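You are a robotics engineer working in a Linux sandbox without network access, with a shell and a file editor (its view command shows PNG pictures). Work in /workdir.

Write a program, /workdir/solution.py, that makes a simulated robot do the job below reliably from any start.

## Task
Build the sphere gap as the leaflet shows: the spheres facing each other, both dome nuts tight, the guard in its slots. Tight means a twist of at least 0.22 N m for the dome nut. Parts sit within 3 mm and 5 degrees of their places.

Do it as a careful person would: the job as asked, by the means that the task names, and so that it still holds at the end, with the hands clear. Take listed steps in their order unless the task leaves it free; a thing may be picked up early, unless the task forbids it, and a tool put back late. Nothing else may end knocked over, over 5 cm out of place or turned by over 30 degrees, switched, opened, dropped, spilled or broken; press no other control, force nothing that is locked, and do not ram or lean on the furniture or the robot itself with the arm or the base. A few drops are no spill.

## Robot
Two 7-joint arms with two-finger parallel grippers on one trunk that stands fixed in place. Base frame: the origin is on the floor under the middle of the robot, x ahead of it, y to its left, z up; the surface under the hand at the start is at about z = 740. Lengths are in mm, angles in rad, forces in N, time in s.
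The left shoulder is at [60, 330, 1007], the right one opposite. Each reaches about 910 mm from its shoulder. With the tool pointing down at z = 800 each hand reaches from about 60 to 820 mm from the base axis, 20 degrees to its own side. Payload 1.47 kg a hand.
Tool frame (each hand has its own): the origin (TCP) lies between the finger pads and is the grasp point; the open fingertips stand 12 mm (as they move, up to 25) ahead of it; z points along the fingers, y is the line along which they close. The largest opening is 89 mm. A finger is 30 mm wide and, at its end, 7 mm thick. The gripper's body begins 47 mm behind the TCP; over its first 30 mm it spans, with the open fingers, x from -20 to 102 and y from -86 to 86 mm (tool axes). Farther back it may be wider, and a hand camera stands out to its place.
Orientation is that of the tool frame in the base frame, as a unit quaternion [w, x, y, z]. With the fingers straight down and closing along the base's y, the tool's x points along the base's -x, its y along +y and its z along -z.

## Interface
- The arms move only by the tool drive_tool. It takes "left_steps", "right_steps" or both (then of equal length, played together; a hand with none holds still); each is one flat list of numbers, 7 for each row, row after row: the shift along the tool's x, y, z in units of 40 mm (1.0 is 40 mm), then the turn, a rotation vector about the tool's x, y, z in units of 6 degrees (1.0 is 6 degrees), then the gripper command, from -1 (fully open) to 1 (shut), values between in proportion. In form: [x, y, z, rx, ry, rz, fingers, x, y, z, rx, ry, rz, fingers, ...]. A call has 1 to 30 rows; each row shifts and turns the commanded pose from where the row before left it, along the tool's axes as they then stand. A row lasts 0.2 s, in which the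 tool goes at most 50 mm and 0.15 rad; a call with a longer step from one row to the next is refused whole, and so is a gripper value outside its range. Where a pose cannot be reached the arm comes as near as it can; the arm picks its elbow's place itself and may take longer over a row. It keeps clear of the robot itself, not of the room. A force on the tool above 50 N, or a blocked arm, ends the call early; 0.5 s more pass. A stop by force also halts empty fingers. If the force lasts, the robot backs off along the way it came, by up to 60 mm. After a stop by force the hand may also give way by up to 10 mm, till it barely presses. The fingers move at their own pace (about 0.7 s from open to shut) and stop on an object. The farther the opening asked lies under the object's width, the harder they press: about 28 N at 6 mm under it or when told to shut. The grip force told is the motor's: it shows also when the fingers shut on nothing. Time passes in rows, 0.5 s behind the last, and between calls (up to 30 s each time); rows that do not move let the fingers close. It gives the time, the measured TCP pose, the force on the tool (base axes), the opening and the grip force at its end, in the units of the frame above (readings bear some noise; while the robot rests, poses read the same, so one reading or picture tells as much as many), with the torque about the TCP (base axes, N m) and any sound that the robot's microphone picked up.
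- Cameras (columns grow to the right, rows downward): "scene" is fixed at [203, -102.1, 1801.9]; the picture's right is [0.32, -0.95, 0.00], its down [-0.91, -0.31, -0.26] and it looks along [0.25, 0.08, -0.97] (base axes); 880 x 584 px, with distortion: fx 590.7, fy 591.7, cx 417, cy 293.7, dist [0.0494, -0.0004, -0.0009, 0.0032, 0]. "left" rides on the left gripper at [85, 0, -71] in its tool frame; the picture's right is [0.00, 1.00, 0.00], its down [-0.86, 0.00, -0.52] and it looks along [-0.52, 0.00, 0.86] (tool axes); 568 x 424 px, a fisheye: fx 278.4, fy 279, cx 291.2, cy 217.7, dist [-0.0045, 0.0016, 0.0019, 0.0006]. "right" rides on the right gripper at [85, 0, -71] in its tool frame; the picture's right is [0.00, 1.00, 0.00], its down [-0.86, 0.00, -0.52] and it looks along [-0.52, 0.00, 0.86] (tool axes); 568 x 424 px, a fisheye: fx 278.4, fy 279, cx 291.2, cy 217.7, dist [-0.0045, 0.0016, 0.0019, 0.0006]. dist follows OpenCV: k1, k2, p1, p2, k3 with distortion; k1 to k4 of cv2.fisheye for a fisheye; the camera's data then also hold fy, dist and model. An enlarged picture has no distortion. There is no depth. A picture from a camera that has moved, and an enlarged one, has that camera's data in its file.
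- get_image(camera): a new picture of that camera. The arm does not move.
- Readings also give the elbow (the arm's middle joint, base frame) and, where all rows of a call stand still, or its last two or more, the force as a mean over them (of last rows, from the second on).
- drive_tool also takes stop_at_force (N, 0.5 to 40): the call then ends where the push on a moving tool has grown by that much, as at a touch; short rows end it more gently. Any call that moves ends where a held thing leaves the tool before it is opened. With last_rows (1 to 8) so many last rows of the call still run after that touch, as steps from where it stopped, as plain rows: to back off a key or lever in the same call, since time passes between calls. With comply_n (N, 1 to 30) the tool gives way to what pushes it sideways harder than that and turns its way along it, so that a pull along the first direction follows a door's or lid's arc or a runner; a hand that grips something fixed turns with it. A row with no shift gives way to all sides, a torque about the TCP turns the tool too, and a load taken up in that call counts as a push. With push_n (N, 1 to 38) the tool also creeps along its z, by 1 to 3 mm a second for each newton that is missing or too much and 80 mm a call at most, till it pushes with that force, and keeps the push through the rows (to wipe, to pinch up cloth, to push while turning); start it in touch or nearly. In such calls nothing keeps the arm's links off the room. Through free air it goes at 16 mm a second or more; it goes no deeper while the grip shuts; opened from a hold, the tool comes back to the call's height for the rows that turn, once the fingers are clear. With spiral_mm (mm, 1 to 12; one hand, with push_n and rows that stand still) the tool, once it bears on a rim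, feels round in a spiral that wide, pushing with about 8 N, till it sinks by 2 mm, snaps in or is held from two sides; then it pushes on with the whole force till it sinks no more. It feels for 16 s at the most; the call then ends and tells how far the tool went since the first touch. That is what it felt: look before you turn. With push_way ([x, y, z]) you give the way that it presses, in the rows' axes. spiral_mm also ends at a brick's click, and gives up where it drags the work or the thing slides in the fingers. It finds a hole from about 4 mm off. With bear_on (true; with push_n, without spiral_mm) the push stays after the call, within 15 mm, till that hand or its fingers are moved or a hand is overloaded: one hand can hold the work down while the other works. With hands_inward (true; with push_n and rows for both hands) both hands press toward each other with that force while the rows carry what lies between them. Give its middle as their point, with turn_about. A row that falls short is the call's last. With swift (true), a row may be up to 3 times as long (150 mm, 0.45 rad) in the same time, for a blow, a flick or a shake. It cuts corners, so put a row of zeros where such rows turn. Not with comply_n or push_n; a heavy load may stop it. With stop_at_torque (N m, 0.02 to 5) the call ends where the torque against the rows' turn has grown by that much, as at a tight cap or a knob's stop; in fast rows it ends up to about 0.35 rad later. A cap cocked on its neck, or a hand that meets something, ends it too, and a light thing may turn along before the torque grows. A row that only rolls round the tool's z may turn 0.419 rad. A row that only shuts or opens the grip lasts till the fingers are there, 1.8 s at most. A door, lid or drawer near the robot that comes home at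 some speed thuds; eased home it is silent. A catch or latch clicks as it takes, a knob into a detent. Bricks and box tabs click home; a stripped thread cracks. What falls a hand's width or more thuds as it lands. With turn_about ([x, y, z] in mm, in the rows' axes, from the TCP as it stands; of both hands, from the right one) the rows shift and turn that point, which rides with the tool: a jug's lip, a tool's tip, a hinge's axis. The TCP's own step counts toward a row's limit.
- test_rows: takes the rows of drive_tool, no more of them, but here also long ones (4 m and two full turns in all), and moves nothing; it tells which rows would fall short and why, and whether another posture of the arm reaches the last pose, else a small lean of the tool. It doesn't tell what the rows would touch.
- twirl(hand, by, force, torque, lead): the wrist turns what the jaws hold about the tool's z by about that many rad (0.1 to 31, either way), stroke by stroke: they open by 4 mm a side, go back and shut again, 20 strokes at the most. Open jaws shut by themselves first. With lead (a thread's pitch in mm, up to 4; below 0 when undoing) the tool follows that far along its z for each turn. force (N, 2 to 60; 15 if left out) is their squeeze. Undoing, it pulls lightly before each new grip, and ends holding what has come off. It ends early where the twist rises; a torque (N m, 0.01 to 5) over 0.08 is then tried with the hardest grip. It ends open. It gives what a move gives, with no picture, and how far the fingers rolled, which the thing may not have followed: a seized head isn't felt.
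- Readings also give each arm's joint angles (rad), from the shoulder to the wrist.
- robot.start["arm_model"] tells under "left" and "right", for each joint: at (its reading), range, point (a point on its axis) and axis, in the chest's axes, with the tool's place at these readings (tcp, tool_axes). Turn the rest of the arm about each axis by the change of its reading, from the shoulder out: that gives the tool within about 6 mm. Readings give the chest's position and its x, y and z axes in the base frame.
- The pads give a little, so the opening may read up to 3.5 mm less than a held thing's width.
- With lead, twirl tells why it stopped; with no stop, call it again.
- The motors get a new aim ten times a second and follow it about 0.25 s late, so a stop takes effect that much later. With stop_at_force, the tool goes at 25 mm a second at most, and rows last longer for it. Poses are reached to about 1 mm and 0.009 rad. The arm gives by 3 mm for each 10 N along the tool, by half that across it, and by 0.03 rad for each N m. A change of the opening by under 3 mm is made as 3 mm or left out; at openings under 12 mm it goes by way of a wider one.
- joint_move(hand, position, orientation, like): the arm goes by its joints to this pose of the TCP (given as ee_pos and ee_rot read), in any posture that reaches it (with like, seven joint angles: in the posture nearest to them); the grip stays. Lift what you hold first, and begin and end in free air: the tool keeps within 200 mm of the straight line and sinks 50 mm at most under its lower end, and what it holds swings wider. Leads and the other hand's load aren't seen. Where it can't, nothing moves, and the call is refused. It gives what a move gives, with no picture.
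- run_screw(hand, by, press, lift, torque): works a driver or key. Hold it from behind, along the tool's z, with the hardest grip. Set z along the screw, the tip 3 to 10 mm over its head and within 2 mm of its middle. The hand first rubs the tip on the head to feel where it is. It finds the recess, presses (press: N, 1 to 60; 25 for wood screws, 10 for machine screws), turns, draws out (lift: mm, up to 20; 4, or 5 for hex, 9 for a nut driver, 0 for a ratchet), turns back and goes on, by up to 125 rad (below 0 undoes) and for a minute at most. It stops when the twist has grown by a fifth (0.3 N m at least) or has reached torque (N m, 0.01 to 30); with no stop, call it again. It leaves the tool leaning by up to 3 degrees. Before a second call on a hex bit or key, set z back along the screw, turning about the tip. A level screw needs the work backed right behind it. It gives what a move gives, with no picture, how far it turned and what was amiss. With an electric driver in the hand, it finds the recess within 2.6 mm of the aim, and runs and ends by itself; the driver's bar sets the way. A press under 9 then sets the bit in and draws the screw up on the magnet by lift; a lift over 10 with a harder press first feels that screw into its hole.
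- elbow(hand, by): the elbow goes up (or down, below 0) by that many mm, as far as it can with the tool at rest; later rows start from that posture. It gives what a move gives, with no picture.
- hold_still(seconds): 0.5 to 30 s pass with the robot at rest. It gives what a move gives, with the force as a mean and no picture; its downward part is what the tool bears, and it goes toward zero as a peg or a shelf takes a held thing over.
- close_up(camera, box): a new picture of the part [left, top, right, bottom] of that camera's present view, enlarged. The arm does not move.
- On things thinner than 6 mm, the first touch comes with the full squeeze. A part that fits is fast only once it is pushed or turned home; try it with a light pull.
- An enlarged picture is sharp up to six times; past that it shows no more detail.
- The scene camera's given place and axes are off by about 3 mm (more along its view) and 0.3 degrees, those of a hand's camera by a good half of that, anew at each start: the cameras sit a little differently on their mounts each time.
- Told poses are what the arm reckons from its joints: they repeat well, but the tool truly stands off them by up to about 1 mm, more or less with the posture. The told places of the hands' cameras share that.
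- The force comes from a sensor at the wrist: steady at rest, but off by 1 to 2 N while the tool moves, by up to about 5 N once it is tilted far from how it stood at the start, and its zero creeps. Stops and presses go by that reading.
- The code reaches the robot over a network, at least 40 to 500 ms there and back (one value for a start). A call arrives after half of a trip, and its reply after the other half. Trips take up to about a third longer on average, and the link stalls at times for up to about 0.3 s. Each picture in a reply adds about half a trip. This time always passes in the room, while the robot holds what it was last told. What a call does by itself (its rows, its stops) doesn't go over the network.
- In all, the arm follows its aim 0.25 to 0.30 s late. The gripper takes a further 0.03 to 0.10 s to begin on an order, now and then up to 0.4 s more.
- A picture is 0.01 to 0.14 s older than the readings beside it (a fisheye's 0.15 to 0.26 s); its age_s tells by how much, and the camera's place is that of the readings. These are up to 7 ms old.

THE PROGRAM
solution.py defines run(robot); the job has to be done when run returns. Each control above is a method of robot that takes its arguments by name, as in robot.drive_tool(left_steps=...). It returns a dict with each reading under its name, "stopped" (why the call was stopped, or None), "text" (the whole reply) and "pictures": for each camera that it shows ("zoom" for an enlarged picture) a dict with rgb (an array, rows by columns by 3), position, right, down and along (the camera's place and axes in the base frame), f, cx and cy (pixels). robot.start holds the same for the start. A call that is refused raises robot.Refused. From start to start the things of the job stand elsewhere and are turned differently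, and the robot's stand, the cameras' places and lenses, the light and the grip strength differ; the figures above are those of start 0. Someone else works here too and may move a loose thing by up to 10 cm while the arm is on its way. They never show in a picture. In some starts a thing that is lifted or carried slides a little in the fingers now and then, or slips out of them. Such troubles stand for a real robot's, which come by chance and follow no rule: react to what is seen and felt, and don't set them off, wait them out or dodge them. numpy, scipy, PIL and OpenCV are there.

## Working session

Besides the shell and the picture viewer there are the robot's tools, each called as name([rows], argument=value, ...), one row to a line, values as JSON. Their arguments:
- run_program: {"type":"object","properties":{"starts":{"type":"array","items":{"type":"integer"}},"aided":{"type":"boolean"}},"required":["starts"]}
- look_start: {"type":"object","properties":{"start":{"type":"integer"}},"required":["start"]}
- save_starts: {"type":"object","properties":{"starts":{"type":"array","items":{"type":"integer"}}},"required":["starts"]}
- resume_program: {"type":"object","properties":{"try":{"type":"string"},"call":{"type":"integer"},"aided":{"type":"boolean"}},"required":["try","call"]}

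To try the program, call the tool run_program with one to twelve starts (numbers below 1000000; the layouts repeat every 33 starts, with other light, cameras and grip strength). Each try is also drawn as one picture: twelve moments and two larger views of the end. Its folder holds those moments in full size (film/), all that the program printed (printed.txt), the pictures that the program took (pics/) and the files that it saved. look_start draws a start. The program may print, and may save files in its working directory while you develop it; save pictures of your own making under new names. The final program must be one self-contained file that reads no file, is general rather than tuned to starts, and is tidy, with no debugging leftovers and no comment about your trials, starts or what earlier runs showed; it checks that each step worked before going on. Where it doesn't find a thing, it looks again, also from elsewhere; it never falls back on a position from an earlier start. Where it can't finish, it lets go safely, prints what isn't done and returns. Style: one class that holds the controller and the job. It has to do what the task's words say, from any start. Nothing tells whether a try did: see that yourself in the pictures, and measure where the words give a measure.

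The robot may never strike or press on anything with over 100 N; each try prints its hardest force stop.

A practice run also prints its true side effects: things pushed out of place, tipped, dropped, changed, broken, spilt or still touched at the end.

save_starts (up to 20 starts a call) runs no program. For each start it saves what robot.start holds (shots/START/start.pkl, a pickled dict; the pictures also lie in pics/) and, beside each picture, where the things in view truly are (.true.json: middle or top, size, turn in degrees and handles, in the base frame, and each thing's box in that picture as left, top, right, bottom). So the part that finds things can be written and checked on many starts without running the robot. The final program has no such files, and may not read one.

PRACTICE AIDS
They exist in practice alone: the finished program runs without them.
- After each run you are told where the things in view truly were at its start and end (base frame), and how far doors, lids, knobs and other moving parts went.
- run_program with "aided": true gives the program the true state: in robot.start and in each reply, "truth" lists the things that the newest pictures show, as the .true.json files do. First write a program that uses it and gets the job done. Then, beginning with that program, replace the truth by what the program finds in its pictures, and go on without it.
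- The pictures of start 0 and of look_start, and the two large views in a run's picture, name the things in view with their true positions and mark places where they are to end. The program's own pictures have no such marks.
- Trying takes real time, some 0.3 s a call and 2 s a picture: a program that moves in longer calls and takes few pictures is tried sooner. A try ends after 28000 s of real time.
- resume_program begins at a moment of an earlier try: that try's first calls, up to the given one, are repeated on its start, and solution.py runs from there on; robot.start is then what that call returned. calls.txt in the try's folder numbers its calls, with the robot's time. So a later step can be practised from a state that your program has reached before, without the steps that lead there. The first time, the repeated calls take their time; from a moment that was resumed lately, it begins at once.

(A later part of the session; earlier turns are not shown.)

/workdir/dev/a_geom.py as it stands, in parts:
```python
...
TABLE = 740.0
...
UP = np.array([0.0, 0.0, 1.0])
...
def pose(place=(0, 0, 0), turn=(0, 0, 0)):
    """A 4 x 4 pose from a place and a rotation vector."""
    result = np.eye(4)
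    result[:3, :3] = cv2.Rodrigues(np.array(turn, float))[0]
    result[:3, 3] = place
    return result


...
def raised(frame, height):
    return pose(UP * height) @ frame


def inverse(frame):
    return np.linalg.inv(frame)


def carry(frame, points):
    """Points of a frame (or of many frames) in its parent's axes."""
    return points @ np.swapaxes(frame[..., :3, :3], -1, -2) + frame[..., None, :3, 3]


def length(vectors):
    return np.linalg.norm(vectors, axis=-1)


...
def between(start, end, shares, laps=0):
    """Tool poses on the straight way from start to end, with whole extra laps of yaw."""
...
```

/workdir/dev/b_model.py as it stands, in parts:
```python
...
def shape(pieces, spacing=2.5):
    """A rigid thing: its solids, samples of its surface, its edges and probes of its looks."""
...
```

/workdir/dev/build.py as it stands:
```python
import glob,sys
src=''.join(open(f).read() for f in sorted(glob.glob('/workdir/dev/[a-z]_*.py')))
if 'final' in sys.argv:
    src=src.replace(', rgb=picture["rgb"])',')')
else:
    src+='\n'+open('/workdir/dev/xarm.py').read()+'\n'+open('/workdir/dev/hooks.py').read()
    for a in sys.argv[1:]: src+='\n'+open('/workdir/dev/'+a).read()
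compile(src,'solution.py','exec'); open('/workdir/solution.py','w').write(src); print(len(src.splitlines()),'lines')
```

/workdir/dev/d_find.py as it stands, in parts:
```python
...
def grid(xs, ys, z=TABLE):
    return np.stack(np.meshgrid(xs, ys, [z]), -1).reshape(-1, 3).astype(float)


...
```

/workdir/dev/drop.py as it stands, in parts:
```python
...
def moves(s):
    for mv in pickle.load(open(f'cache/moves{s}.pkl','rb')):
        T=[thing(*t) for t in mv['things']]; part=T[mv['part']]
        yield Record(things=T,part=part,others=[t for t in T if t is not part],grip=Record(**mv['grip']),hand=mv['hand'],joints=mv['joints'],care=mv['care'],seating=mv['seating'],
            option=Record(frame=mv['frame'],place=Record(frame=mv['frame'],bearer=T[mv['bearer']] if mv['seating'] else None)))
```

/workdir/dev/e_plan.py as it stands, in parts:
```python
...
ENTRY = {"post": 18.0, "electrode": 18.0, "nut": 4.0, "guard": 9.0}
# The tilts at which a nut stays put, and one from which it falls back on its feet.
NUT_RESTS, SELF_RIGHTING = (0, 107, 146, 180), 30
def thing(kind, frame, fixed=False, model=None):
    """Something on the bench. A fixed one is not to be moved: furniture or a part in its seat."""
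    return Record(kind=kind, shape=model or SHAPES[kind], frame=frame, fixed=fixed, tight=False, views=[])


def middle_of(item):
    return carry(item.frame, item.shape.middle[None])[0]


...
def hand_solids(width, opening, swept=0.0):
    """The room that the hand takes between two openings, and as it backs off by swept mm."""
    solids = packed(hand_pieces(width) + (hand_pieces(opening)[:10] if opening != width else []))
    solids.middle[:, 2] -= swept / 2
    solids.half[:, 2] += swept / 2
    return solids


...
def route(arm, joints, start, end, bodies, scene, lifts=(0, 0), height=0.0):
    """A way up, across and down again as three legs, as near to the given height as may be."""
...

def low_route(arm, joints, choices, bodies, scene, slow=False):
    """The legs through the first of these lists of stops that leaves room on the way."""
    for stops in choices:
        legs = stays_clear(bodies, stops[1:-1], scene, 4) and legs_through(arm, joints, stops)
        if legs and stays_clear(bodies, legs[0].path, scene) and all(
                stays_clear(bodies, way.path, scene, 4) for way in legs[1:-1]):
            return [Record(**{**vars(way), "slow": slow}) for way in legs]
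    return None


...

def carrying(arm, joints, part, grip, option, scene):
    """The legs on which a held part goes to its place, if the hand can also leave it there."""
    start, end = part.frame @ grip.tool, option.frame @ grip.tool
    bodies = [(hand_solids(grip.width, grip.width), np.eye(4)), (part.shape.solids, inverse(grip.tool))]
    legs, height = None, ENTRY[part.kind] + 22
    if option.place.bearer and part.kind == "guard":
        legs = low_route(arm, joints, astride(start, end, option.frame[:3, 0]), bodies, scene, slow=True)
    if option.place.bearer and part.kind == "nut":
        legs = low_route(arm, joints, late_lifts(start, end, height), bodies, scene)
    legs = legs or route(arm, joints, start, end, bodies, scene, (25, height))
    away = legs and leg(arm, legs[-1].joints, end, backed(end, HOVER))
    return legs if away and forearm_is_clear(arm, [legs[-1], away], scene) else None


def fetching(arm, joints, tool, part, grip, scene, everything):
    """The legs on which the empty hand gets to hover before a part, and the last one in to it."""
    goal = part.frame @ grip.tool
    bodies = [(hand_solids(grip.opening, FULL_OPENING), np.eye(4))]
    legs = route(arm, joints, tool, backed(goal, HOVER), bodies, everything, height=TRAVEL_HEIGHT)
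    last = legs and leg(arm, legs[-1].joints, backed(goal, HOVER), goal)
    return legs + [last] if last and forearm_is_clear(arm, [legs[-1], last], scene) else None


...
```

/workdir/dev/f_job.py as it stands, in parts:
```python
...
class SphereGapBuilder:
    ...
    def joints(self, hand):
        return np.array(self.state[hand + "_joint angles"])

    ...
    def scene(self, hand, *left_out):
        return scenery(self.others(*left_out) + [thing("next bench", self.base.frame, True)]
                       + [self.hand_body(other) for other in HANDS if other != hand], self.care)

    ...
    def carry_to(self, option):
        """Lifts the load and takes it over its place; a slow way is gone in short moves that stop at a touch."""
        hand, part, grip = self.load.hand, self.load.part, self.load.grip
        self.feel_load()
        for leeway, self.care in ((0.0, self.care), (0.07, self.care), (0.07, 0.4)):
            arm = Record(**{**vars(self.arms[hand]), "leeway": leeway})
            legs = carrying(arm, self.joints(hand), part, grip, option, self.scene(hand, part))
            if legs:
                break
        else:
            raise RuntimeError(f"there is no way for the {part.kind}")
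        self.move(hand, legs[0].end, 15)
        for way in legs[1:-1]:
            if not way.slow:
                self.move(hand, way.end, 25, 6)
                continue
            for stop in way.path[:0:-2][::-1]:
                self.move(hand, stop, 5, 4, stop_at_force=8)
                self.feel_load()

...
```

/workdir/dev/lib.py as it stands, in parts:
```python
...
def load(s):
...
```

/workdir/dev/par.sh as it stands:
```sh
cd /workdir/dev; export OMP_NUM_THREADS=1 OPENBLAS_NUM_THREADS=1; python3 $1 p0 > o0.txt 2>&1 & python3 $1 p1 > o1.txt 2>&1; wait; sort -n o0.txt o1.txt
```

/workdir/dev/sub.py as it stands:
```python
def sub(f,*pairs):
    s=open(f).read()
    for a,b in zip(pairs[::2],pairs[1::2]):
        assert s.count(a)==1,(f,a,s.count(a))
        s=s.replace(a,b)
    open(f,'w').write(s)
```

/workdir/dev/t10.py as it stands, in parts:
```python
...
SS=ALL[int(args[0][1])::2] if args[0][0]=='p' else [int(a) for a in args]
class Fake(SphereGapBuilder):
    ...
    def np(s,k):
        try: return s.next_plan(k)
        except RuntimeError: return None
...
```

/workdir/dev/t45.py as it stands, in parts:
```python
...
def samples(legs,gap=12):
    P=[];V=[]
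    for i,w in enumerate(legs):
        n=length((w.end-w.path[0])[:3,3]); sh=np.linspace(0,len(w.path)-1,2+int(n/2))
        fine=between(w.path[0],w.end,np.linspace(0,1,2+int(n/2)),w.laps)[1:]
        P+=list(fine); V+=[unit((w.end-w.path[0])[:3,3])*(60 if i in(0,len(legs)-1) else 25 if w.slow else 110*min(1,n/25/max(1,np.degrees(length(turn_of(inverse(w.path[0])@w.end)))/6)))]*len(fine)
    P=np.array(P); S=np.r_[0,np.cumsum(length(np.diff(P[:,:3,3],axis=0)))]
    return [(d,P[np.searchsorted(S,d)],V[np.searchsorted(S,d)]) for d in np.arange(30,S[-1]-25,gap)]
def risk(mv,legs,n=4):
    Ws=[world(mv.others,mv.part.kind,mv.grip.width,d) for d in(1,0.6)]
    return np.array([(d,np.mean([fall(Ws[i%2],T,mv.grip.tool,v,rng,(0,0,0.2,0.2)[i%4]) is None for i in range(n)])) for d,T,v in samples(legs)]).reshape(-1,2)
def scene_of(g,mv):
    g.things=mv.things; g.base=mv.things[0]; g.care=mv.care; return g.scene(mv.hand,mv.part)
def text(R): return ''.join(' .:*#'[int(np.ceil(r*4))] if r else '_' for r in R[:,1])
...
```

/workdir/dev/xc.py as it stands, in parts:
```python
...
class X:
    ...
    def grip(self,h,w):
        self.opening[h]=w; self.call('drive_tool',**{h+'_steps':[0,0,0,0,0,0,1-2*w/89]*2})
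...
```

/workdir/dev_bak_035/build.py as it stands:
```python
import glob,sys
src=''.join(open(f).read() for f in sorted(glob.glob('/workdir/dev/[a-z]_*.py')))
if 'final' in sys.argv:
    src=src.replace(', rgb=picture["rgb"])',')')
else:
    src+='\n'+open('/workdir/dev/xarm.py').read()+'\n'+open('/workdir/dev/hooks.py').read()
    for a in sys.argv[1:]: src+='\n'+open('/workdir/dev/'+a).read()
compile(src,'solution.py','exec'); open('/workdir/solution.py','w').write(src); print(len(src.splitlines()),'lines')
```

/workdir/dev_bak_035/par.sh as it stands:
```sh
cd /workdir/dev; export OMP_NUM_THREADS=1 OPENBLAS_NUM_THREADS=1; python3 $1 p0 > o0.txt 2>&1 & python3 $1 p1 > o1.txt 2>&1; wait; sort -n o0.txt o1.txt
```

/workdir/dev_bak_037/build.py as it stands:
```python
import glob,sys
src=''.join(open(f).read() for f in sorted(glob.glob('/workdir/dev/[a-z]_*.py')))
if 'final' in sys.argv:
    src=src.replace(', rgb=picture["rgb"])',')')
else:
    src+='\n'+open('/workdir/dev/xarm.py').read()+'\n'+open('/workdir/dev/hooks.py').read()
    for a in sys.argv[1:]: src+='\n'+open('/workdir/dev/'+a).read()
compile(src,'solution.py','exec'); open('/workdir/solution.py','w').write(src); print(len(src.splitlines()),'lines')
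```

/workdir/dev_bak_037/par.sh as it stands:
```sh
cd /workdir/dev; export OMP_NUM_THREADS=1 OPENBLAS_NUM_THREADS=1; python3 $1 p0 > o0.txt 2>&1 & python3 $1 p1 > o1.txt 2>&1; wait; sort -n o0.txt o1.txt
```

```bash
cd /workdir/dev && cat > t48.py <<'E'
quiet=1; exec(open('t45.py').read())
def hazard(mv,stops,B,tree):
    """exposure along straight legs"""
    tot=0
    for a,b in zip(stops,stops[1:]):
        n=length((b-a)[:3,3]); F=between(a,b,(np.arange(1+int(n/20))+0.5)/(1+int(n/20)))@inverse(mv.grip.tool)
        pts=carry(F,mv.part.shape.cloud[::25]); loc=carry(inverse(B),pts.mean(1)); e=np.minimum(215-loc[:,1],320-loc[:,0])
        over=(tree.query(pts[...,:2])[0]<4).any(1)
        tot+=n*np.mean(0.9*np.exp(-e/35)+0.01+0.3*over*np.exp(-e/200))
    return tot
for s in SS:
  g=Fake(pickle.load(open(f'cache/found{s}.pkl','rb')))
  for i,mv in enumerate(moves(s)):
    if mv.part.kind!='electrode': continue
    arm=g.arms[mv.hand]; sc=scene_of(g,mv); part,grip=mv.part,mv.grip
    legs=carrying(arm,mv.joints,part,grip,mv.option,sc)
    if not legs: continue
    start,end=part.frame@grip.tool,mv.option.frame@grip.tool; B=g.base.frame; tree=cKDTree(sc.points[sc.points[:,2]<TABLE+200,:2])
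    bodies=[(hand_solids(grip.width,grip.width),np.eye(4)),(part.shape.solids,inverse(grip.tool))]
    top=legs[0].end[2,3]; H0=hazard(mv,[start]+[w.end for w in legs],B,tree); C=[]
    for lift in (20,45):
      for sh in grid(np.arange(-120,121,30),np.arange(-120,121,30),0):
        first=raised(start,lift); door=pose(sh)@first
        if length(sh)>0: C.append((hazard(mv,[start,first,door,raised(door,max(top-door[2,3],0)),legs[1].end,end],B,tree)+lift*0.05,first,door))
    C.sort(key=lambda c:c[0]); new=None
    for H,first,door in C[:40]:
        if H>0.85*H0: break
        low=low_route(arm,mv.joints,[[start,first,door,door]],bodies,sc)
        rest=low and route(arm,low[1].joints,door,end,bodies,sc,(0,40))
        if rest: new=low[:2]+rest; break
    f=lambda R:'%.1f %.2f'%(R[:,1].sum()*12,R[R[:,0]<220,1].mean())
    R0=risk(mv,legs,8) if new else risk(mv,legs); R1=risk(mv,new,8) if new else R0
    print(s,i,'seat' if mv.seating else 'park',f(R0),f(R1),'H %.0f'%H0,('-> %.0f %s %s'%(H,(door-start)[:3,3].round(),text(R1))) if new else '',flush=True)
E
timeout 1500 sh par.sh t48.py > r48.txt;  awk '{n++; a+=$4; b+=$5; c+=$6; d+=$7} END{print n,a/n,b/n,c/n,d/n}' r48.txt; grep -e '->' r48.txt
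```

```text
95 30.3632 0.0981053 34.1368 0.112421
23 2 seat 18.0 0.04 15.0 0.02 H 55 -> 35 [ 30. -30.  20.] _._____________._______*.__
23 3 seat 171.0 0.53 78.0 0.20 H 284 -> 175 [  60. -120.   45.] _*.::*:________________:#:_*:.________________
99 0 park 46.5 0.00 91.5 0.00 H 95 -> 79 [ 30. -90.  45.] __________________________________:___.:*#####__________.*
99 5 seat 54.0 0.04 61.5 0.00 H 75 -> 60 [60. 60. 45.] __________________.__.::::#:.::__._____
99 7 seat 7.5 0.01 57.0 0.22 H 83 -> 55 [ 60. -60.  20.] :::*.**____________*:_________..__
100 0 park 9.0 0.00 12.0 0.00 H 53 -> 39 [   0. -120.   20.] ____________________________________________:*
100 3 seat 88.5 0.17 81.0 0.17 H 82 -> 54 [ 60. -30.  20.] #.*::_________________________::*#..::_._____
100 5 seat 0.0 0.00 54.0 0.23 H 79 -> 55 [ 60. -60.  20.] *.:*.**___________.:__________..__
101 3 park 6.0 0.04 4.5 0.03 H 71 -> 53 [ 30. -60.  20.] __________:
101 4 seat 13.5 0.00 97.5 0.43 H 84 -> 53 [  60. -120.   20.] #:*::#:.**#___________:._______...._
103 3 seat 0.0 0.00 3.0 0.00 H 33 -> 21 [-30. 120.  20.] _______________________________._
104 4 seat 39.0 0.00 94.5 0.34 H 70 -> 48 [60. 90. 20.] *:**:****_____________._._______.##.__
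107 4 seat 0.0 0.00 36.0 0.13 H 78 -> 57 [60.  0. 20.] ..*::_____________:_____________:__
108 4 seat 121.5 0.62 27.0 0.13 H 70 -> 47 [60.  0. 45.] ##___________.______.___
110 3 seat 43.5 0.20 3.0 0.00 H 55 -> 33 [   0. -120.   20.] _____________________.__.
111 5 seat 18.0 0.00 148.5 0.46 H 75 -> 51 [60. 90. 20.] :*****##:___..:::****:____.#..
112 3 seat 225.0 0.81 91.5 0.26 H 269 -> 172 [  60. -120.   45.] ###::._________________.___:..:**::_._________________
114 6 seat 0.0 0.00 24.0 0.12 H 53 -> 35 [60. 30. 20.] :_*::___________________.__
115 4 seat 16.5 0.00 52.5 0.22 H 47 -> 33 [60. 30. 20.] *:#*:_________.._____*.__
116 4 seat 63.0 0.32 52.5 0.25 H 139 -> 86 [ 60. -90.  20.] *##*_:_:______________________..___
117 3 seat 91.5 0.27 106.5 0.27 H 54 -> 45 [ 60. -30.  20.] .::**_________####.*:.:*___.
119 3 seat 60.0 0.28 21.0 0.11 H 77 -> 46 [  30. -120.   20.] :.::_____________________________
119 4 seat 51.0 0.09 76.5 0.12 H 47 -> 38 [60. 60. 20.] ..._:::_________###*_:.____
120 3 seat 171.0 0.54 64.5 0.09 H 110 -> 93 [ 30. -30.  45.] .:_____..._.._._____:**::..__.:.__.___________.._
121 7 seat 28.5 0.00 81.0 0.29 H 75 -> 48 [ 60. -60.  20.] :*:*:##___________::_______:#.__
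123 4 seat 1.5 0.01 0.0 0.00 H 88 -> 73 [ 60. -90.  45.] _______________________________
123 5 seat 52.5 0.16 67.5 0.14 H 47 -> 35 [ 60. -30.  20.] *.::._________.:*#*::.___
124 3 seat 0.0 0.00 0.0 0.00 H 72 -> 61 [ -90. -120.   45.] ___________________________
124 4 seat 3.0 0.00 67.5 0.23 H 69 -> 51 [ 60. -30.  20.] :**##______________:*:.__________.._.__
125 3 seat 7.5 0.02 18.0 0.06 H 50 -> 37 [60. 60. 20.] ::_.____________._.________
125 4 seat 55.5 0.02 126.0 0.41 H 136 -> 68 [  90. -120.   20.] #.::::::*:#*_____________:._______.:##:._
126 2 seat 27.0 0.03 15.0 0.00 H 107 -> 56 [  0. -90.  20.] _______________________...:.__
126 3 seat 117.0 0.46 108.0 0.48 H 135 -> 96 [  60. -120.   20.] ****#***#::__________.._____.________________.:___
127 4 seat 25.5 0.10 93.0 0.46 H 175 -> 84 [120. -90.  20.] #*:******#:_________________.___________.______._
128 0 park 4.5 0.00 18.0 0.00 H 115 -> 89 [  60. -120.   45.] _______________________________:#
128 3 seat 7.5 0.02 24.0 0.09 H 79 -> 50 [60.  0. 20.] .*.:____________________________:.____
128 4 park 4.5 0.05 21.0 0.16 H 37 -> 28 [30. 30. 20.] _______..:#
128 5 seat 6.0 0.00 13.5 0.06 H 54 -> 37 [ 60. -30.  20.] :.:_______________._________
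129 4 seat 30.0 0.00 37.5 0.01 H 99 -> 75 [  60. -120.   45.] _______________.._.:.:_.:._....________
```

```bash
cd /workdir/dev && sed -i 's/for lift in (20,45):/for lift in (42,):/; s/if rest: new=low\[:2\]+rest; break/if rest: new=low[:2]+rest; new[1].slow=True; break/' t48.py && sed -i 's/25 if w.slow else/45 if w.slow else/' t45.py && timeout 570 sh par.sh t48.py > r48.txt;  awk '{n++; a+=$4; b+=$5; c+=$6; d+=$7} END{print n,a/n,b/n,c/n,d/n}' r48.txt; grep -e '->' r48.txt
```

```text
95 29.8737 0.0969474 24.7895 0.0673684
23 2 seat 18.0 0.03 18.0 0.02 H 55 -> 42 [ 30. -30.  42.] ______________:_______#..
23 3 seat 171.0 0.53 87.0 0.20 H 284 -> 174 [  60. -120.   42.] _:.:*:#._______________*#:_*:._______.______._
99 0 park 46.5 0.00 91.5 0.00 H 95 -> 79 [ 30. -90.  42.] __________________________________:___.:*#####__________.*
99 5 seat 54.0 0.04 60.0 0.00 H 75 -> 59 [60. 60. 42.] _________________..__.::::#:.::__.____
99 7 seat 7.5 0.00 6.0 0.00 H 83 -> 60 [ 60. -60.  42.] ___________________..______________
100 0 park 9.0 0.00 6.0 0.00 H 53 -> 42 [   0. -120.   42.] _____________________________________________:
100 3 seat 88.5 0.17 52.5 0.00 H 82 -> 58 [ 60. -30.  42.] _____________________________..::#:.::_..___.
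100 5 seat 0.0 0.00 10.5 0.00 H 79 -> 59 [ 60. -60.  42.] ___________________.._________:.___
101 4 seat 7.5 0.00 12.0 0.00 H 84 -> 58 [  60. -120.   42.] ______________________.:_________:__
103 3 seat 3.0 0.00 3.0 0.00 H 33 -> 23 [-30. 120.  42.] _______________________________.__
104 4 seat 28.5 0.00 37.5 0.00 H 70 -> 53 [60. 90. 42.] ______________________.*.________*#*._
107 4 seat 1.5 0.00 10.5 0.00 H 78 -> 61 [60.  0. 42.] ________________._..____________.___
108 4 seat 111.0 0.58 25.5 0.13 H 70 -> 46 [60.  0. 42.] #::.________..__________
110 3 seat 33.0 0.16 3.0 0.00 H 55 -> 38 [   0. -120.   42.] _____________________.__._
111 5 seat 22.5 0.00 69.0 0.04 H 75 -> 55 [60. 90. 42.] _____________..::::*#:____.#:__
112 3 seat 228.0 0.83 67.5 0.33 H 269 -> 172 [  90. -120.   42.] ##*##:.___________________________.__.__._____________
114 6 seat 1.5 0.00 3.0 0.00 H 53 -> 39 [60. 60. 42.] _____________________._.__
115 4 seat 16.5 0.00 16.5 0.02 H 47 -> 38 [60. 30. 42.] _______________:.____.*._
116 4 seat 76.5 0.39 46.5 0.23 H 139 -> 96 [ 60. -90.  42.] ._###:_________________________.____
119 3 seat 45.0 0.20 6.0 0.03 H 77 -> 52 [  30. -120.   42.] :_________________________________
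120 3 seat 165.0 0.54 61.5 0.08 H 110 -> 92 [ 30. -30.  42.] :________......____.:#:.:._.._____.___________.._
121 7 seat 21.0 0.00 27.0 0.00 H 75 -> 53 [ 60. -60.  42.] __________________.:________#*__
123 4 seat 0.0 0.00 0.0 0.00 H 88 -> 73 [ 60. -90.  42.] ______________________________
123 5 seat 48.0 0.16 51.0 0.04 H 47 -> 39 [ 60. -30.  42.] ______________.:##*.::.___
124 3 seat 0.0 0.00 0.0 0.00 H 72 -> 60 [ -90. -120.   42.] ___________________________
124 4 seat 3.0 0.00 28.5 0.00 H 69 -> 55 [ 60. -30.  42.] ___________________.*.:_.________....__
125 3 seat 3.0 0.01 6.0 0.02 H 50 -> 42 [60. 60. 42.] _______________._.________
125 4 seat 60.0 0.02 57.0 0.00 H 136 -> 77 [  90. -120.   42.] ________________________.*:________:###._
126 2 seat 27.0 0.03 19.5 0.00 H 107 -> 66 [  0. -90.  42.] ________________________..:::_
126 3 seat 117.0 0.46 61.5 0.27 H 135 -> 104 [  60. -120.   42.] ##.*#:_______________...______________________..__
127 4 seat 19.5 0.08 3.0 0.00 H 175 -> 113 [ 60. -60.  42.] ___________________..___________________________
128 0 park 4.5 0.00 6.0 0.00 H 115 -> 88 [  60. -120.   42.] _______________________________:
128 3 seat 3.0 0.00 1.5 0.00 H 79 -> 54 [60. 30. 42.] ________________________________.____
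128 5 seat 7.5 0.00 6.0 0.00 H 54 -> 42 [ 60. -30.  42.] __________________..___.____
129 4 seat 37.5 0.00 42.0 0.01 H 99 -> 74 [  60. -120.   42.] _______________._.:.:::_.:.__....__._____
```

```bash
cd /workdir/dev && cp e_plan.py /tmp/e_plan_048.py && cp f_job.py /tmp/f_job_048.py && grep -n "def grid" -A4 *.py | head -8 && python3 - <<'E'
from sub import sub
sub('e_plan.py','''def low_route(arm''','''def inward(part, start, end, base, scene):
    """Stops that draw a part in from the bench's open edges, to where it may go up over the bare top:
    what falls near those edges or on another thing's rim is apt to end on the floor."""
    shifts = grid(np.arange(-150, 151, 25), np.arange(-150, 151, 25), 0)
    shadows = carry(part.frame, part.shape.cloud[::10]) + shifts[:, None]
    room = (OPEN_EDGES - carry(inverse(base.frame), shadows.mean(1))[:, :2]).min(1)
    on_rim = cKDTree(scene.points[:, :2]).query(shadows[..., :2])[0].min(1) < 5
    risks = np.exp(-room / 35) + 0.4 * on_rim * np.exp(-room / 150)
    risks += (length(shifts) + length(shifts + (start - end)[:3, 3])) / 2000
    first = raised(start, 42 if part.kind == "electrode" else 28)
    for index in np.argsort(risks)[:40]:
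        if risks[index] < risks[length(shifts).argmin()] - 0.1:
            yield [start, first, pose(shifts[index]) @ first, pose(shifts[index] + 10 * UP) @ first]


def low_route(arm''',
'''# The tilts at which a nut stays put''','''# The bench's left and front edges in the base's axes.
OPEN_EDGES = np.array([320.0, 215.0])
# The tilts at which a nut stays put''')
E
cat > t49.py <<'E'
quiet=1; exec(open('t45.py').read())
for s in SS:
  g=Fake(pickle.load(open(f'cache/found{s}.pkl','rb')))
  for i,mv in enumerate(moves(s)):
    if mv.part.kind=='guard': continue
    arm=g.arms[mv.hand]; sc=scene_of(g,mv); part,grip=mv.part,mv.grip
    legs=carrying(arm,mv.joints,part,grip,mv.option,sc)
    if not legs: continue
    start,end=part.frame@grip.tool,mv.option.frame@grip.tool; t0=time.time()
    bodies=[(hand_solids(grip.width,grip.width),np.eye(4)),(part.shape.solids,inverse(grip.tool))]; new=None; tried=0
    for stops in inward(part,start,end,g.base,sc):
        tried+=1; low=low_route(arm,mv.joints,[stops],bodies,sc,True)
        rest=low and carrying(arm,low[1].joints,thing(part.kind,low[1].end@inverse(grip.tool)),grip,mv.option,sc)
        if rest: new=low[:2]+rest; break
    t1=time.time()-t0
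    f=lambda R:'%.1f %.2f'%(R[:,1].sum()*12,R[R[:,0]<220,1].mean())
    R0=risk(mv,legs,8) if new else risk(mv,legs); R1=risk(mv,new,8) if new else R0
    print(s,i,part.kind,f(R0),f(R1),'seat' if mv.seating else 'park',(middle_of(part)-g.base.frame[:3,3]).round()[:2],tried,'%.0fs'%t1,('-> %s %s'%((new[1].end-start)[:3,3].round(),text(R1))) if new else '',flush=True)
E
timeout 1500 sh par.sh t49.py > r49.txt;  awk '{k=$3; n[k]++; a[k]+=$4; b[k]+=$5; c[k]+=$6; d[k]+=$7} END{for(k in n) print k,n[k],a[k]/n[k],b[k]/n[k],c[k]/n[k],d[k]/n[k]}' r49.txt; grep -v '\] 0 0s' r49.txt
```

```text
d_find.py:8:def grid(xs, ys, z=TABLE):
d_find.py-9-    return np.stack(np.meshgrid(xs, ys, [z]), -1).reshape(-1, 3).astype(float)
d_find.py-10-
d_find.py-11-
d_find.py-12-def table_tones(view, middle):
Still running in the background as job /tmp/bash_jobs.1000/94229690c2de (pid 13655).
```

```bash
cat /tmp/bash_jobs.1000/94229690c2de/stdout | cut -c1-150 | tail -n +6
```

```text
nut 69 25 0.0166667 25.7609 0.0152174
electrode 95 30.1263 0.0947368 25.9263 0.0589474
post 73 17.2192 0.0812329 8.63014 0.0438356
23 0 post 9.0 0.05 0.0 0.00 seat [115. 253.] 1 0s -> [ -50. -100.   28.] _____________________
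23 1 post 138.0 0.66 138.0 0.66 seat [-17. 316.] 40 1s 
23 2 electrode 22.5 0.05 10.5 0.04 seat [-137.  114.] 1 0s -> [50.  0. 42.] ______________.:_____.__
23 3 electrode 169.5 0.50 69.0 0.20 seat [-203.  217.] 5 0s -> [  75. -150.   42.] ...::#*__________________:#:._._______..______
99 2 post 52.5 0.27 18.0 0.09 park [175. 276.] 14 0s -> [  0. -25.  28.] ____..._._:..._______________________.______________________
99 5 electrode 55.5 0.03 52.5 0.00 seat [-160. -220.] 1 0s -> [75.  0. 42.] ___________________...______.::_*:.:::_.____.._
99 7 electrode 6.0 0.00 15.0 0.00 seat [-160.   60.] 6 0s -> [ 50. -50.  42.] ________________._..__________.:__
99 8 nut 27.0 0.10 16.5 0.05 seat [ -73. -119.] 5 0s -> [-25.   0.  28.] ____________.....:__
99 9 nut 16.5 0.00 36.0 0.00 seat [-173. -103.] 1 0s -> [75. 50. 28.] __________________________...***:__
100 2 post 6.0 0.03 0.0 0.00 seat [ 72. 276.] 7 0s -> [  25. -150.   28.] _________________________
100 3 electrode 91.5 0.14 78.0 0.12 seat [-161. -219.] 1 0s -> [ 75. 100.  42.] _____:*#______________.::::*..*._...___
100 4 electrode 78.0 0.36 49.5 0.15 park [-145.  223.] 1 0s -> [  75. -125.   42.] ##:___________________.*#
100 5 electrode 0.0 0.00 10.5 0.00 seat [-160.   61.] 6 0s -> [ 50. -50.  42.] ________________.__._________...__
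101 1 post 57.0 0.30 57.0 0.30 seat [-39. 296.] 40 1s 
101 3 electrode 6.0 0.04 3.0 0.00 park [-162.  192.] 1 0s -> [ 75. -50.  42.] ___________________.
101 4 electrode 16.5 0.00 18.0 0.00 seat [-160.   80.] 8 0s -> [ 50. -50.  42.] _________________._.___________:*._
101 5 nut 21.0 0.00 19.5 0.00 seat [-155. -140.] 5 0s -> [ 75. -25.  28.] ________________..___:*:_
102 0 post 4.5 0.02 9.0 0.05 seat [-174.  120.] 1 0s -> [ 75. -25.  28.] :.._______________
102 1 post 49.5 0.26 13.5 0.07 seat [-180.  245.] 8 0s -> [  50. -125.   28.] .:_._._____.______________________
102 3 electrode 21.0 0.01 10.5 0.00 seat [-68. 241.] 1 0s -> [ 150. -125.   42.] ____________________________.*_
103 0 post 0.0 0.00 0.0 0.00 seat [-82.  89.] 1 0s -> [ 0. 50. 28.] ________________
103 1 post 0.0 0.00 0.0 0.00 seat [ 55. 168.] 1 0s -> [ 25. -25.  28.] __________________________
103 2 electrode 3.0 0.02 7.5 0.00 seat [-115.  -66.] 5 0s -> [  50. -125.   42.] _____________________._:____
104 1 post 0.0 0.00 0.0 0.00 seat [ 50. 148.] 1 0s -> [25.  0. 28.] ______________
104 2 post 36.0 0.19 0.0 0.00 seat [-163.  219.] 1 0s -> [  75. -125.   28.] _______________________________
104 4 electrode 34.5 0.00 37.5 0.00 seat [-160. -100.] 1 0s -> [50. 75. 42.] ____________________:.__________##*__
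105 1 post 0.0 0.00 0.0 0.00 seat [-65.  94.] 1 0s -> [-25.   0.  28.] _____________
105 2 post 27.0 0.14 0.0 0.00 seat [ 41. 215.] 1 0s -> [  0. -50.  28.] ______________________________________________
106 3 post 9.0 0.05 7.5 0.04 seat [-164.  143.] 1 0s -> [ 75. -25.  28.] .._____.._._______
106 7 nut 25.5 0.00 4.5 0.00 seat [-169. -115.] 1 0s -> [75. 50. 28.] ____________________________.____..____
107 1 post 27.0 0.13 0.0 0.00 seat [-158.  207.] 2 0s -> [  75. -150.   28.] ______________________________
107 2 electrode 10.5 0.02 34.5 0.05 seat [-85. 204.] 1 0s -> [   0. -125.   42.] __._.__________*.:..::_._
107 4 electrode 0.0 0.00 7.5 0.02 seat [-160.   40.] 3 0s -> [ 50. -25.  42.] _______________:_____________..__
108 1 post 153.0 0.20 0.0 0.00 park [-181.  -44.] 30 0s -> [150.  75.  28.] _____________________________________________________________
108 3 electrode 0.0 0.00 0.0 0.00 seat [-72. 220.] 1 0s -> [ 150. -100.   42.] _____________________________
108 4 electrode 103.5 0.54 39.0 0.20 seat [-165.  -20.] 2 0s -> [50.  0. 42.] #:.___.___:...:___________
109 1 post 48.0 0.23 36.0 0.19 seat [-143.  302.] 37 1s -> [-50. -75.  28.] .#*_____.::_._______________________________
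109 3 electrode 9.0 0.01 1.5 0.00 seat [-51. 238.] 1 0s -> [ 150. -150.   42.] __________________________________________________.__
109 5 nut 13.5 0.00 19.5 0.00 seat [-149.  -47.] 1 0s -> [50. 25. 28.] _______________________._:*_:_
110 2 post 9.0 0.05 0.0 0.00 seat [-168.   -2.] 2 0s -> [ 75. -75.  28.] ___________________________
110 3 electrode 45.0 0.21 7.5 0.02 seat [-108.   31.] 1 0s -> [  0. -25.  42.] _____.._______.___._._
110 4 electrode 10.5 0.00 22.5 0.00 seat [-164.  135.] 1 0s -> [ 75. -50.  42.] ___________________:______#:._
110 6 nut 12.0 0.00 24.0 0.00 seat [-181. -109.] 8 0s -> [75. 50. 28.] _____________________._____._.::.._
111 0 electrode 12.0 0.07 12.0 0.07 park [-68. -28.] 1 0s 
111 2 post 126.0 0.65 61.5 0.30 seat [-139.  321.] 31 0s -> [-25. -75.  28.] .#:____##::___..___._.__________________
111 3 electrode 34.5 0.18 42.0 0.18 seat [-160.  -60.] 9 0s -> [50. 25. 42.] ____________.##*.:____
111 4 electrode 24.0 0.07 6.0 0.00 park [-146.  215.] 1 0s -> [ 25. -75.  42.] ______________________:
111 5 electrode 24.0 0.00 28.5 0.00 seat [-160.   -0.] 2 0s -> [50. 50. 42.] ________________:..______:*:._
111 6 nut 16.5 0.09 13.5 0.02 seat [-75.  86.] 1 0s -> [ 0. 50. 28.] ______________..___.*_
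111 7 nut 15.0 0.00 15.0 0.00 seat [-147. -231.] 10 0s 
112 3 electrode 243.0 0.83 70.5 0.34 seat [-148.  305.] 1 0s -> [ 100. -150.   42.] #####:_____________________.._______.__________________
113 2 post 30.0 0.16 6.0 0.03 seat [-58. 272.] 16 0s -> [   0. -125.   28.] :_.___________________
113 3 post 48.0 0.25 0.0 0.00 seat [ 95. 310.] 1 0s -> [   0. -150.   28.] _____________________________________
113 4 electrode 25.5 0.12 40.5 0.16 seat [-160.   60.] 1 0s -> [50.  0. 42.] __________.**::_.:.___
113 5 electrode 0.0 0.00 0.0 0.00 seat [-160. -200.] 4 0s 
114 3 post 19.5 0.10 1.5 0.01 seat [-193.  104.] 1 0s -> [100. -50.  28.] .____________________
114 4 post 78.0 0.41 54.0 0.24 seat [-172.  284.] 3 0s -> [  25. -150.   28.] ____::#:.:___.::*____________________
114 6 electrode 1.5 0.00 1.5 0.00 seat [-160.  -40.] 7 0s -> [ 75. 125.  42.] _______________________.____
114 8 nut 9.0 0.00 31.5 0.00 seat [-162. -210.] 3 0s -> [100.  25.  28.] _______________________..::*:._
115 2 electrode 42.0 0.16 63.0 0.05 seat [-148.   19.] 2 0s -> [50.  0. 42.] ______________.*##**._:_:_
115 3 electrode 28.5 0.12 118.5 0.19 park [ -1. 286.] 4 0s -> [ 125. -150.   42.] _:##:.________________________.___._:_:::*____:###_________:
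115 4 electrode 21.0 0.00 24.0 0.00 seat [-160.   80.] 1 0s -> [75. 25. 42.] _________________::____:*__
115 5 nut 42.0 0.05 42.0 0.05 seat [-159. -260.] 24 0s 
116 3 electrode 0.0 0.00 1.5 0.00 seat [-78. 221.] 1 0s -> [   0. -125.   42.] ____________________.____
116 4 electrode 67.5 0.34 54.0 0.25 seat [-188.  163.] 1 0s -> [ 75. -75.  42.] .:#*:#:_________________._______:____
117 0 post 0.0 0.00 0.0 0.00 seat [ 27. 175.] 1 0s -> [ 50. -75.  28.] ____________________
117 1 post 7.5 0.04 0.0 0.00 seat [-170.  210.] 1 0s -> [  75. -125.   28.] _______________________________
117 2 electrode 0.0 0.00 0.0 0.00 seat [-15. 218.] 1 0s -> [100. -50.  42.] ____________________
117 3 electrode 96.0 0.27 81.0 0.11 seat [-167.   22.] 1 0s -> [ 50. -25.  42.] ______________*####:*:.:_.___
118 1 electrode 1.5 0.02 1.5 0.01 park [-86. 176.] 1 0s -> [ 25. -25.  42.] ______________._
118 2 post 0.0 0.00 0.0 0.00 seat [-84. -58.] 1 0s -> [  50. -100.   28.] ____________________
118 3 post 48.0 0.25 31.5 0.16 seat [-107.  304.] 14 0s -> [-50. -50.  28.] :*____::__..:________________
118 5 electrode 60.0 0.28 60.0 0.12 seat [-161. -159.] 1 0s -> [75. 25. 42.] _____________.#****:._._
118 7 nut 4.5 0.00 12.0 0.00 seat [-189.  101.] 1 0s -> [100.   0.  28.] ______________________*.._
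119 2 post 36.0 0.19 27.0 0.14 seat [-169.  261.] 3 0s -> [ 25. -25.  28.] ___..::::._________________
119 3 electrode 46.5 0.21 13.5 0.02 seat [-124.  142.] 1 0s -> [ 25. -50.  42.] ._______________.:._______________
119 4 electrode 49.5 0.09 67.5 0.01 seat [-160.  -40.] 1 0s -> [75. 25. 42.] __________._______###.::#:.___
119 5 nut 15.0 0.00 22.5 0.00 seat [-153. -180.] 2 0s -> [75. 25. 28.] ________________..__..**__
119 6 nut 21.0 0.00 25.5 0.00 seat [-170. -261.] 5 0s -> [100.  75.  28.] ___________________________________________.::*.:__
120 3 electrode 154.5 0.49 48.0 0.01 seat [-176.  194.] 4 1s -> [ 50. -75.  42.] ._____________________:#*.:._..________________.._
120 5 nut 24.0 0.00 24.0 0.00 seat [-140. -329.] 2 0s 
121 1 electrode 0.0 0.00 0.0 0.00 park [  1. 189.] 1 0s -> [-75. -75.  42.] ____________________
121 3 post 24.0 0.11 24.0 0.11 park [-192.  263.] 29 0s 
121 7 electrode 24.0 0.00 24.0 0.00 seat [-160.   20.] 8 0s -> [ 50. -50.  42.] ________________.:________.#:__
121 8 nut 16.5 0.00 19.5 0.00 seat [-161. -189.] 3 0s -> [100.   0.  28.] _________________________.___:*:__
123 0 electrode 15.0 0.18 10.5 0.09 park [-122.   39.] 1 0s -> [-25.   0.  42.] ________::
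123 2 post 19.5 0.10 0.0 0.00 park [122. 277.] 6 0s -> [  0. -75.  28.] _________________________________________________________________
123 3 post 1.5 0.01 0.0 0.00 seat [-160. -120.] 1 0s -> [75. 25. 28.] _________________
123 4 electrode 1.5 0.01 0.0 0.00 seat [-113.  249.] 1 0s -> [   0. -150.   42.] ______________________________
123 5 electrode 48.0 0.16 58.5 0.09 seat [-160.   40.] 7 0s -> [ 50. -25.  42.] ______________:###::.:___
124 2 post 13.5 0.07 1.5 0.01 seat [-153.  249.] 1 0s -> [  75. -100.   28.] .______________________
124 3 electrode 0.0 0.00 0.0 0.00 seat [ -1. 238.] 1 0s -> [ -75. -125.   42.] __________________________
124 4 electrode 6.0 0.00 24.0 0.00 seat [-160.  101.] 1 0s -> [ 50. -50.  42.] __________________.**__________.._.__
125 1 post 0.0 0.00 0.0 0.00 seat [-74. 118.] 1 0s -> [-25.   0.  28.] _______________
125 2 post 114.0 0.59 94.5 0.47 seat [-69. 291.] 39 1s -> [-100.  -25.   28.] _.###:...*#...*:._._________________________
125 3 electrode 6.0 0.02 15.0 0.00 seat [-160.  -40.] 1 0s -> [50. 25. 42.] ________________:.:___._____
125 4 electrode 49.5 0.01 51.0 0.02 seat [-183.  131.] 6 0s -> [100. -25.  42.] ____:_________________.._____________:#::*:__
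126 2 electrode 21.0 0.02 4.5 0.00 seat [ 44. 270.] 1 0s -> [ -75. -125.   42.] _____________________.._
126 3 electrode 114.0 0.48 73.5 0.28 seat [-188.  265.] 1 0s -> [  75. -150.   42.] ##:*#:________________________._______________:#.__
126 4 nut 30.0 0.00 30.0 0.00 seat [-145. -150.] 2 0s 
127 0 electrode 0.0 0.00 0.0 0.00 park [-88. 132.] 1 0s -> [25. 25. 42.] ______________
127 2 post 0.0 0.00 0.0 0.00 seat [-66.  52.] 1 0s -> [-25. -25.  28.] __________________
127 4 electrode 18.0 0.08 3.0 0.01 seat [-202.  177.] 4 1s -> [100. -75.  42.] .______________________.__________________________
127 5 nut 12.0 0.00 28.5 0.02 seat [-154.   22.] 6 0s -> [50.  0. 28.] ______________...::.::_
127 6 nut 18.0 0.05 18.0 0.05 seat [-160. -150.] 20 0s 
128 1 post 21.0 0.11 27.0 0.14 seat [-182.   24.] 38 1s -> [25. 75. 28.] *........______________
128 2 post 3.0 0.02 0.0 0.00 seat [145. 257.] 1 0s -> [ -50. -150.   28.] __________________________________
128 3 electrode 1.5 0.00 6.0 0.02 seat [-160. -180.] 3 0s -> [ 75. 125.  42.] ___:_______________________________._
128 4 electrode 6.0 0.06 19.5 0.07 park [-137.  -21.] 1 0s -> [50. 25. 42.] ____________.:..:
128 5 electrode 4.5 0.00 13.5 0.00 seat [-160.   60.] 2 0s -> [ 75. -25.  42.] ___________________:.._....___
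128 7 nut 9.0 0.01 4.5 0.01 seat [-163.  -65.] 8 0s -> [50.  0. 28.] ______________.__..___
129 0 electrode 13.5 0.00 15.0 0.00 park [-20. 184.] 1 0s -> [-25. -50.  42.] ___________________.:*
129 3 electrode 10.5 0.05 6.0 0.00 seat [-160.   40.] 4 0s -> [75. 50. 42.] __________________...__
129 4 electrode 37.5 0.00 55.5 0.00 seat [-171.  213.] 1 0s -> [ 50. -75.  42.] __________________:.:_.::.:.._._:*__._.
129 5 nut 10.5 0.00 6.0 0.00 seat [-168.  -83.] 2 0s -> [75. 25. 28.] _________________._.._._
130 0 post 10.5 0.05 6.0 0.03 seat [141. 270.] 1 0s -> [ -50. -125.   28.] .__.____________________
130 2 post 9.0 0.05 1.5 0.01 seat [-160.   80.] 1 0s -> [ 75. -25.  28.] ____.__________________
130 4 electrode 0.0 0.00 1.5 0.00 seat [-94. 203.] 1 0s -> [150.   0.  42.] __________________________________._
131 2 post 7.5 0.04 0.0 0.00 seat [-111.  272.] 5 0s -> [  25. -125.   28.] _______________________
131 3 electrode 15.0 0.00 12.0 0.00 seat [-107.  -13.] 7 0s -> [-25. -25.  42.] ___________________.:_.__
131 4 electrode 58.5 0.28 64.5 0.23 seat [-160.  100.] 1 0s -> [50.  0. 42.] __________.###*.:#:___
131 6 nut 16.5 0.00 15.0 0.00 seat [-146. -206.] 6 0s -> [50. 75. 28.] _______________________________________::._
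```

```bash
cd /workdir/dev && cp /tmp/e_plan_048.py e_plan.py && python3 - <<'E'
from sub import sub
sub('e_plan.py','''# The tilts at which a nut stays put''','''# The bench's left and front edges in the base's axes, and how high parts go while they are near them.
OPEN_EDGES, LOW_LIFTS = np.array([320.0, 215.0]), {"post": 28.0, "electrode": 42.0}
# The tilts at which a nut stays put''',
'''def carrying(arm, joints, part, grip, option, scene):
    """The legs on which a held part goes to its place, if the hand can also leave it there."""
    start, end = part.frame @ grip.tool, option.frame @ grip.tool
    bodies = [(hand_solids(grip.width, grip.width), np.eye(4)), (part.shape.solids, inverse(grip.tool))]
    legs, height = None, ENTRY[part.kind] + 22
''','''def laden_hand(part, grip):
    return [(hand_solids(grip.width, grip.width), np.eye(4)), (part.shape.solids, inverse(grip.tool))]


def carrying(arm, joints, part, grip, option, scene):
    """The legs on which a held part goes to its place, if the hand can also leave it there."""
    start, end = part.frame @ grip.tool, option.frame @ grip.tool
    bodies, legs, height = laden_hand(part, grip), None, ENTRY[part.kind] + 22
''',
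'''def fetching(arm''','''def safer_shifts(part, goal, base, scene):
    """Shifts to where a part may be lifted with much less risk, the best first: what falls near
    the bench's open edges or on another thing's rim is apt to end on the floor."""
    shifts = grid(np.arange(-150, 151, 25), np.arange(-150, 151, 25), 0)
    shadows = carry(part.frame, part.shape.cloud[::10]) + shifts[:, None]
    room = (OPEN_EDGES - carry(inverse(base.frame), shadows.mean(1))[:, :2]).min(1)
    on_rim = cKDTree(scene.points[:, :2]).query(shadows[..., :2])[0].min(1) < 5
    risks = np.exp(-room / 35) + 0.4 * on_rim * np.exp(-room / 150)
    risks += (length(shifts) + length(shifts + (part.frame - goal)[:3, 3])) / 2000
    order = np.argsort(risks)[:40]
    return shifts[order[risks[order] < risks[length(shifts).argmin()] - 0.17]]


def carrying_inward(arm, joints, part, grip, option, scene, base):
    """The legs for a part that is first drawn in from the bench's edge, or None without need or room for it."""
    start = part.frame @ grip.tool
    for shift in safer_shifts(part, option.frame, base, scene) if part.kind in LOW_LIFTS else ():
        first = raised(start, LOW_LIFTS[part.kind])
        door = pose(shift) @ first
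        low = low_route(arm, joints, [[start, first, door, raised(door, 10)]], laden_hand(part, grip), scene, slow=True)
        onward = low and carrying(arm, low[1].joints, thing(part.kind, door @ inverse(grip.tool)), grip, option, scene)
        if onward:
            return low[:2] + onward
    return None


def fetching(arm''')
sub('f_job.py','''            legs = carrying(arm, self.joints(hand), part, grip, option, self.scene(hand, part))
            if legs:
                break''','''            task = arm, self.joints(hand), part, grip, option, self.scene(hand, part)
            legs = carrying_inward(*task, self.base) or carrying(*task)
            if legs:
                break''')
E
cat > t49.py <<'E'
quiet=1; exec(open('t45.py').read())
for s in SS:
  g=Fake(pickle.load(open(f'cache/found{s}.pkl','rb')))
  for i,mv in enumerate(moves(s)):
    if mv.part.kind not in LOW_LIFTS: continue
    arm=g.arms[mv.hand]; sc=scene_of(g,mv); part,grip=mv.part,mv.grip
    legs=carrying(arm,mv.joints,part,grip,mv.option,sc)
    if not legs: continue
    start=part.frame@grip.tool; t0=time.time()
    new=carrying_inward(arm,mv.joints,part,grip,mv.option,sc,g.base); t1=time.time()-t0
    f=lambda R:'%.1f %.2f'%(R[:,1].sum()*12,R[R[:,0]<220,1].mean())
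    R0=risk(mv,legs,8) if new else risk(mv,legs); R1=risk(mv,new,8) if new else R0
    print(s,i,part.kind,f(R0),f(R1),'%.0fs'%t1,('-> %s dq %.1f'%((new[1].end-start)[:3,3].round(),np.abs(new[-1].joints-legs[-1].joints).max())) if new else '',flush=True)
E
timeout 570 sh par.sh t49.py > r49.txt;  awk '{k=$3; n[k]++; a[k]+=$4; b[k]+=$5; c[k]+=$6; d[k]+=$7} END{for(k in n) print k,n[k],a[k]/n[k],b[k]/n[k],c[k]/n[k],d[k]/n[k]}' r49.txt; grep -c -e '->' r49.txt; grep -e '->' r49.txt | awk '$NF>0.6 || $8!="0s"'
```

```text
0
```

```bash
cd /workdir/dev && cat o0.txt | tail -3; wc -l o0.txt o1.txt; pgrep -fa t49
```

```text
127 1 post 0.0 0.00 0.0 0.00 0s 
127 2 post 0.0 0.00 0.0 0.00 0s 
127 3 electrode 0.0 0.00 0.0 0.00 0s 
  80 o0.txt
  66 o1.txt
 146 total
```

```bash
cd /workdir/dev && sort -n o0.txt o1.txt > r49.txt; awk '{k=$3; n[k]++; a[k]+=$4; b[k]+=$5; c[k]+=$6; d[k]+=$7} END{for(k in n) print k,n[k],a[k]/n[k],b[k]/n[k],c[k]/n[k],d[k]/n[k]}' r49.txt; grep -c -e '->' r49.txt; grep -e '->' r49.txt | awk '$NF>0.6 || $8!="0s"'; python3 build.py
```

```text
electrode 82 32.5244 0.101341 25.5183 0.0654878
post 64 18.6797 0.0860937 10.9219 0.054375
48
23 3 electrode 166.5 0.52 72.0 0.22 1s -> [  75. -150.   42.] dq 0.3
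109 1 post 54.0 0.27 46.5 0.24 1s -> [-50. -75.  28.] dq 0.1
120 3 electrode 177.0 0.52 49.5 0.02 1s -> [ 50. -75.  42.] dq 0.3
125 2 post 105.0 0.55 90.0 0.45 1s -> [-100.  -25.   28.] dq 0.0
1953 lines
```

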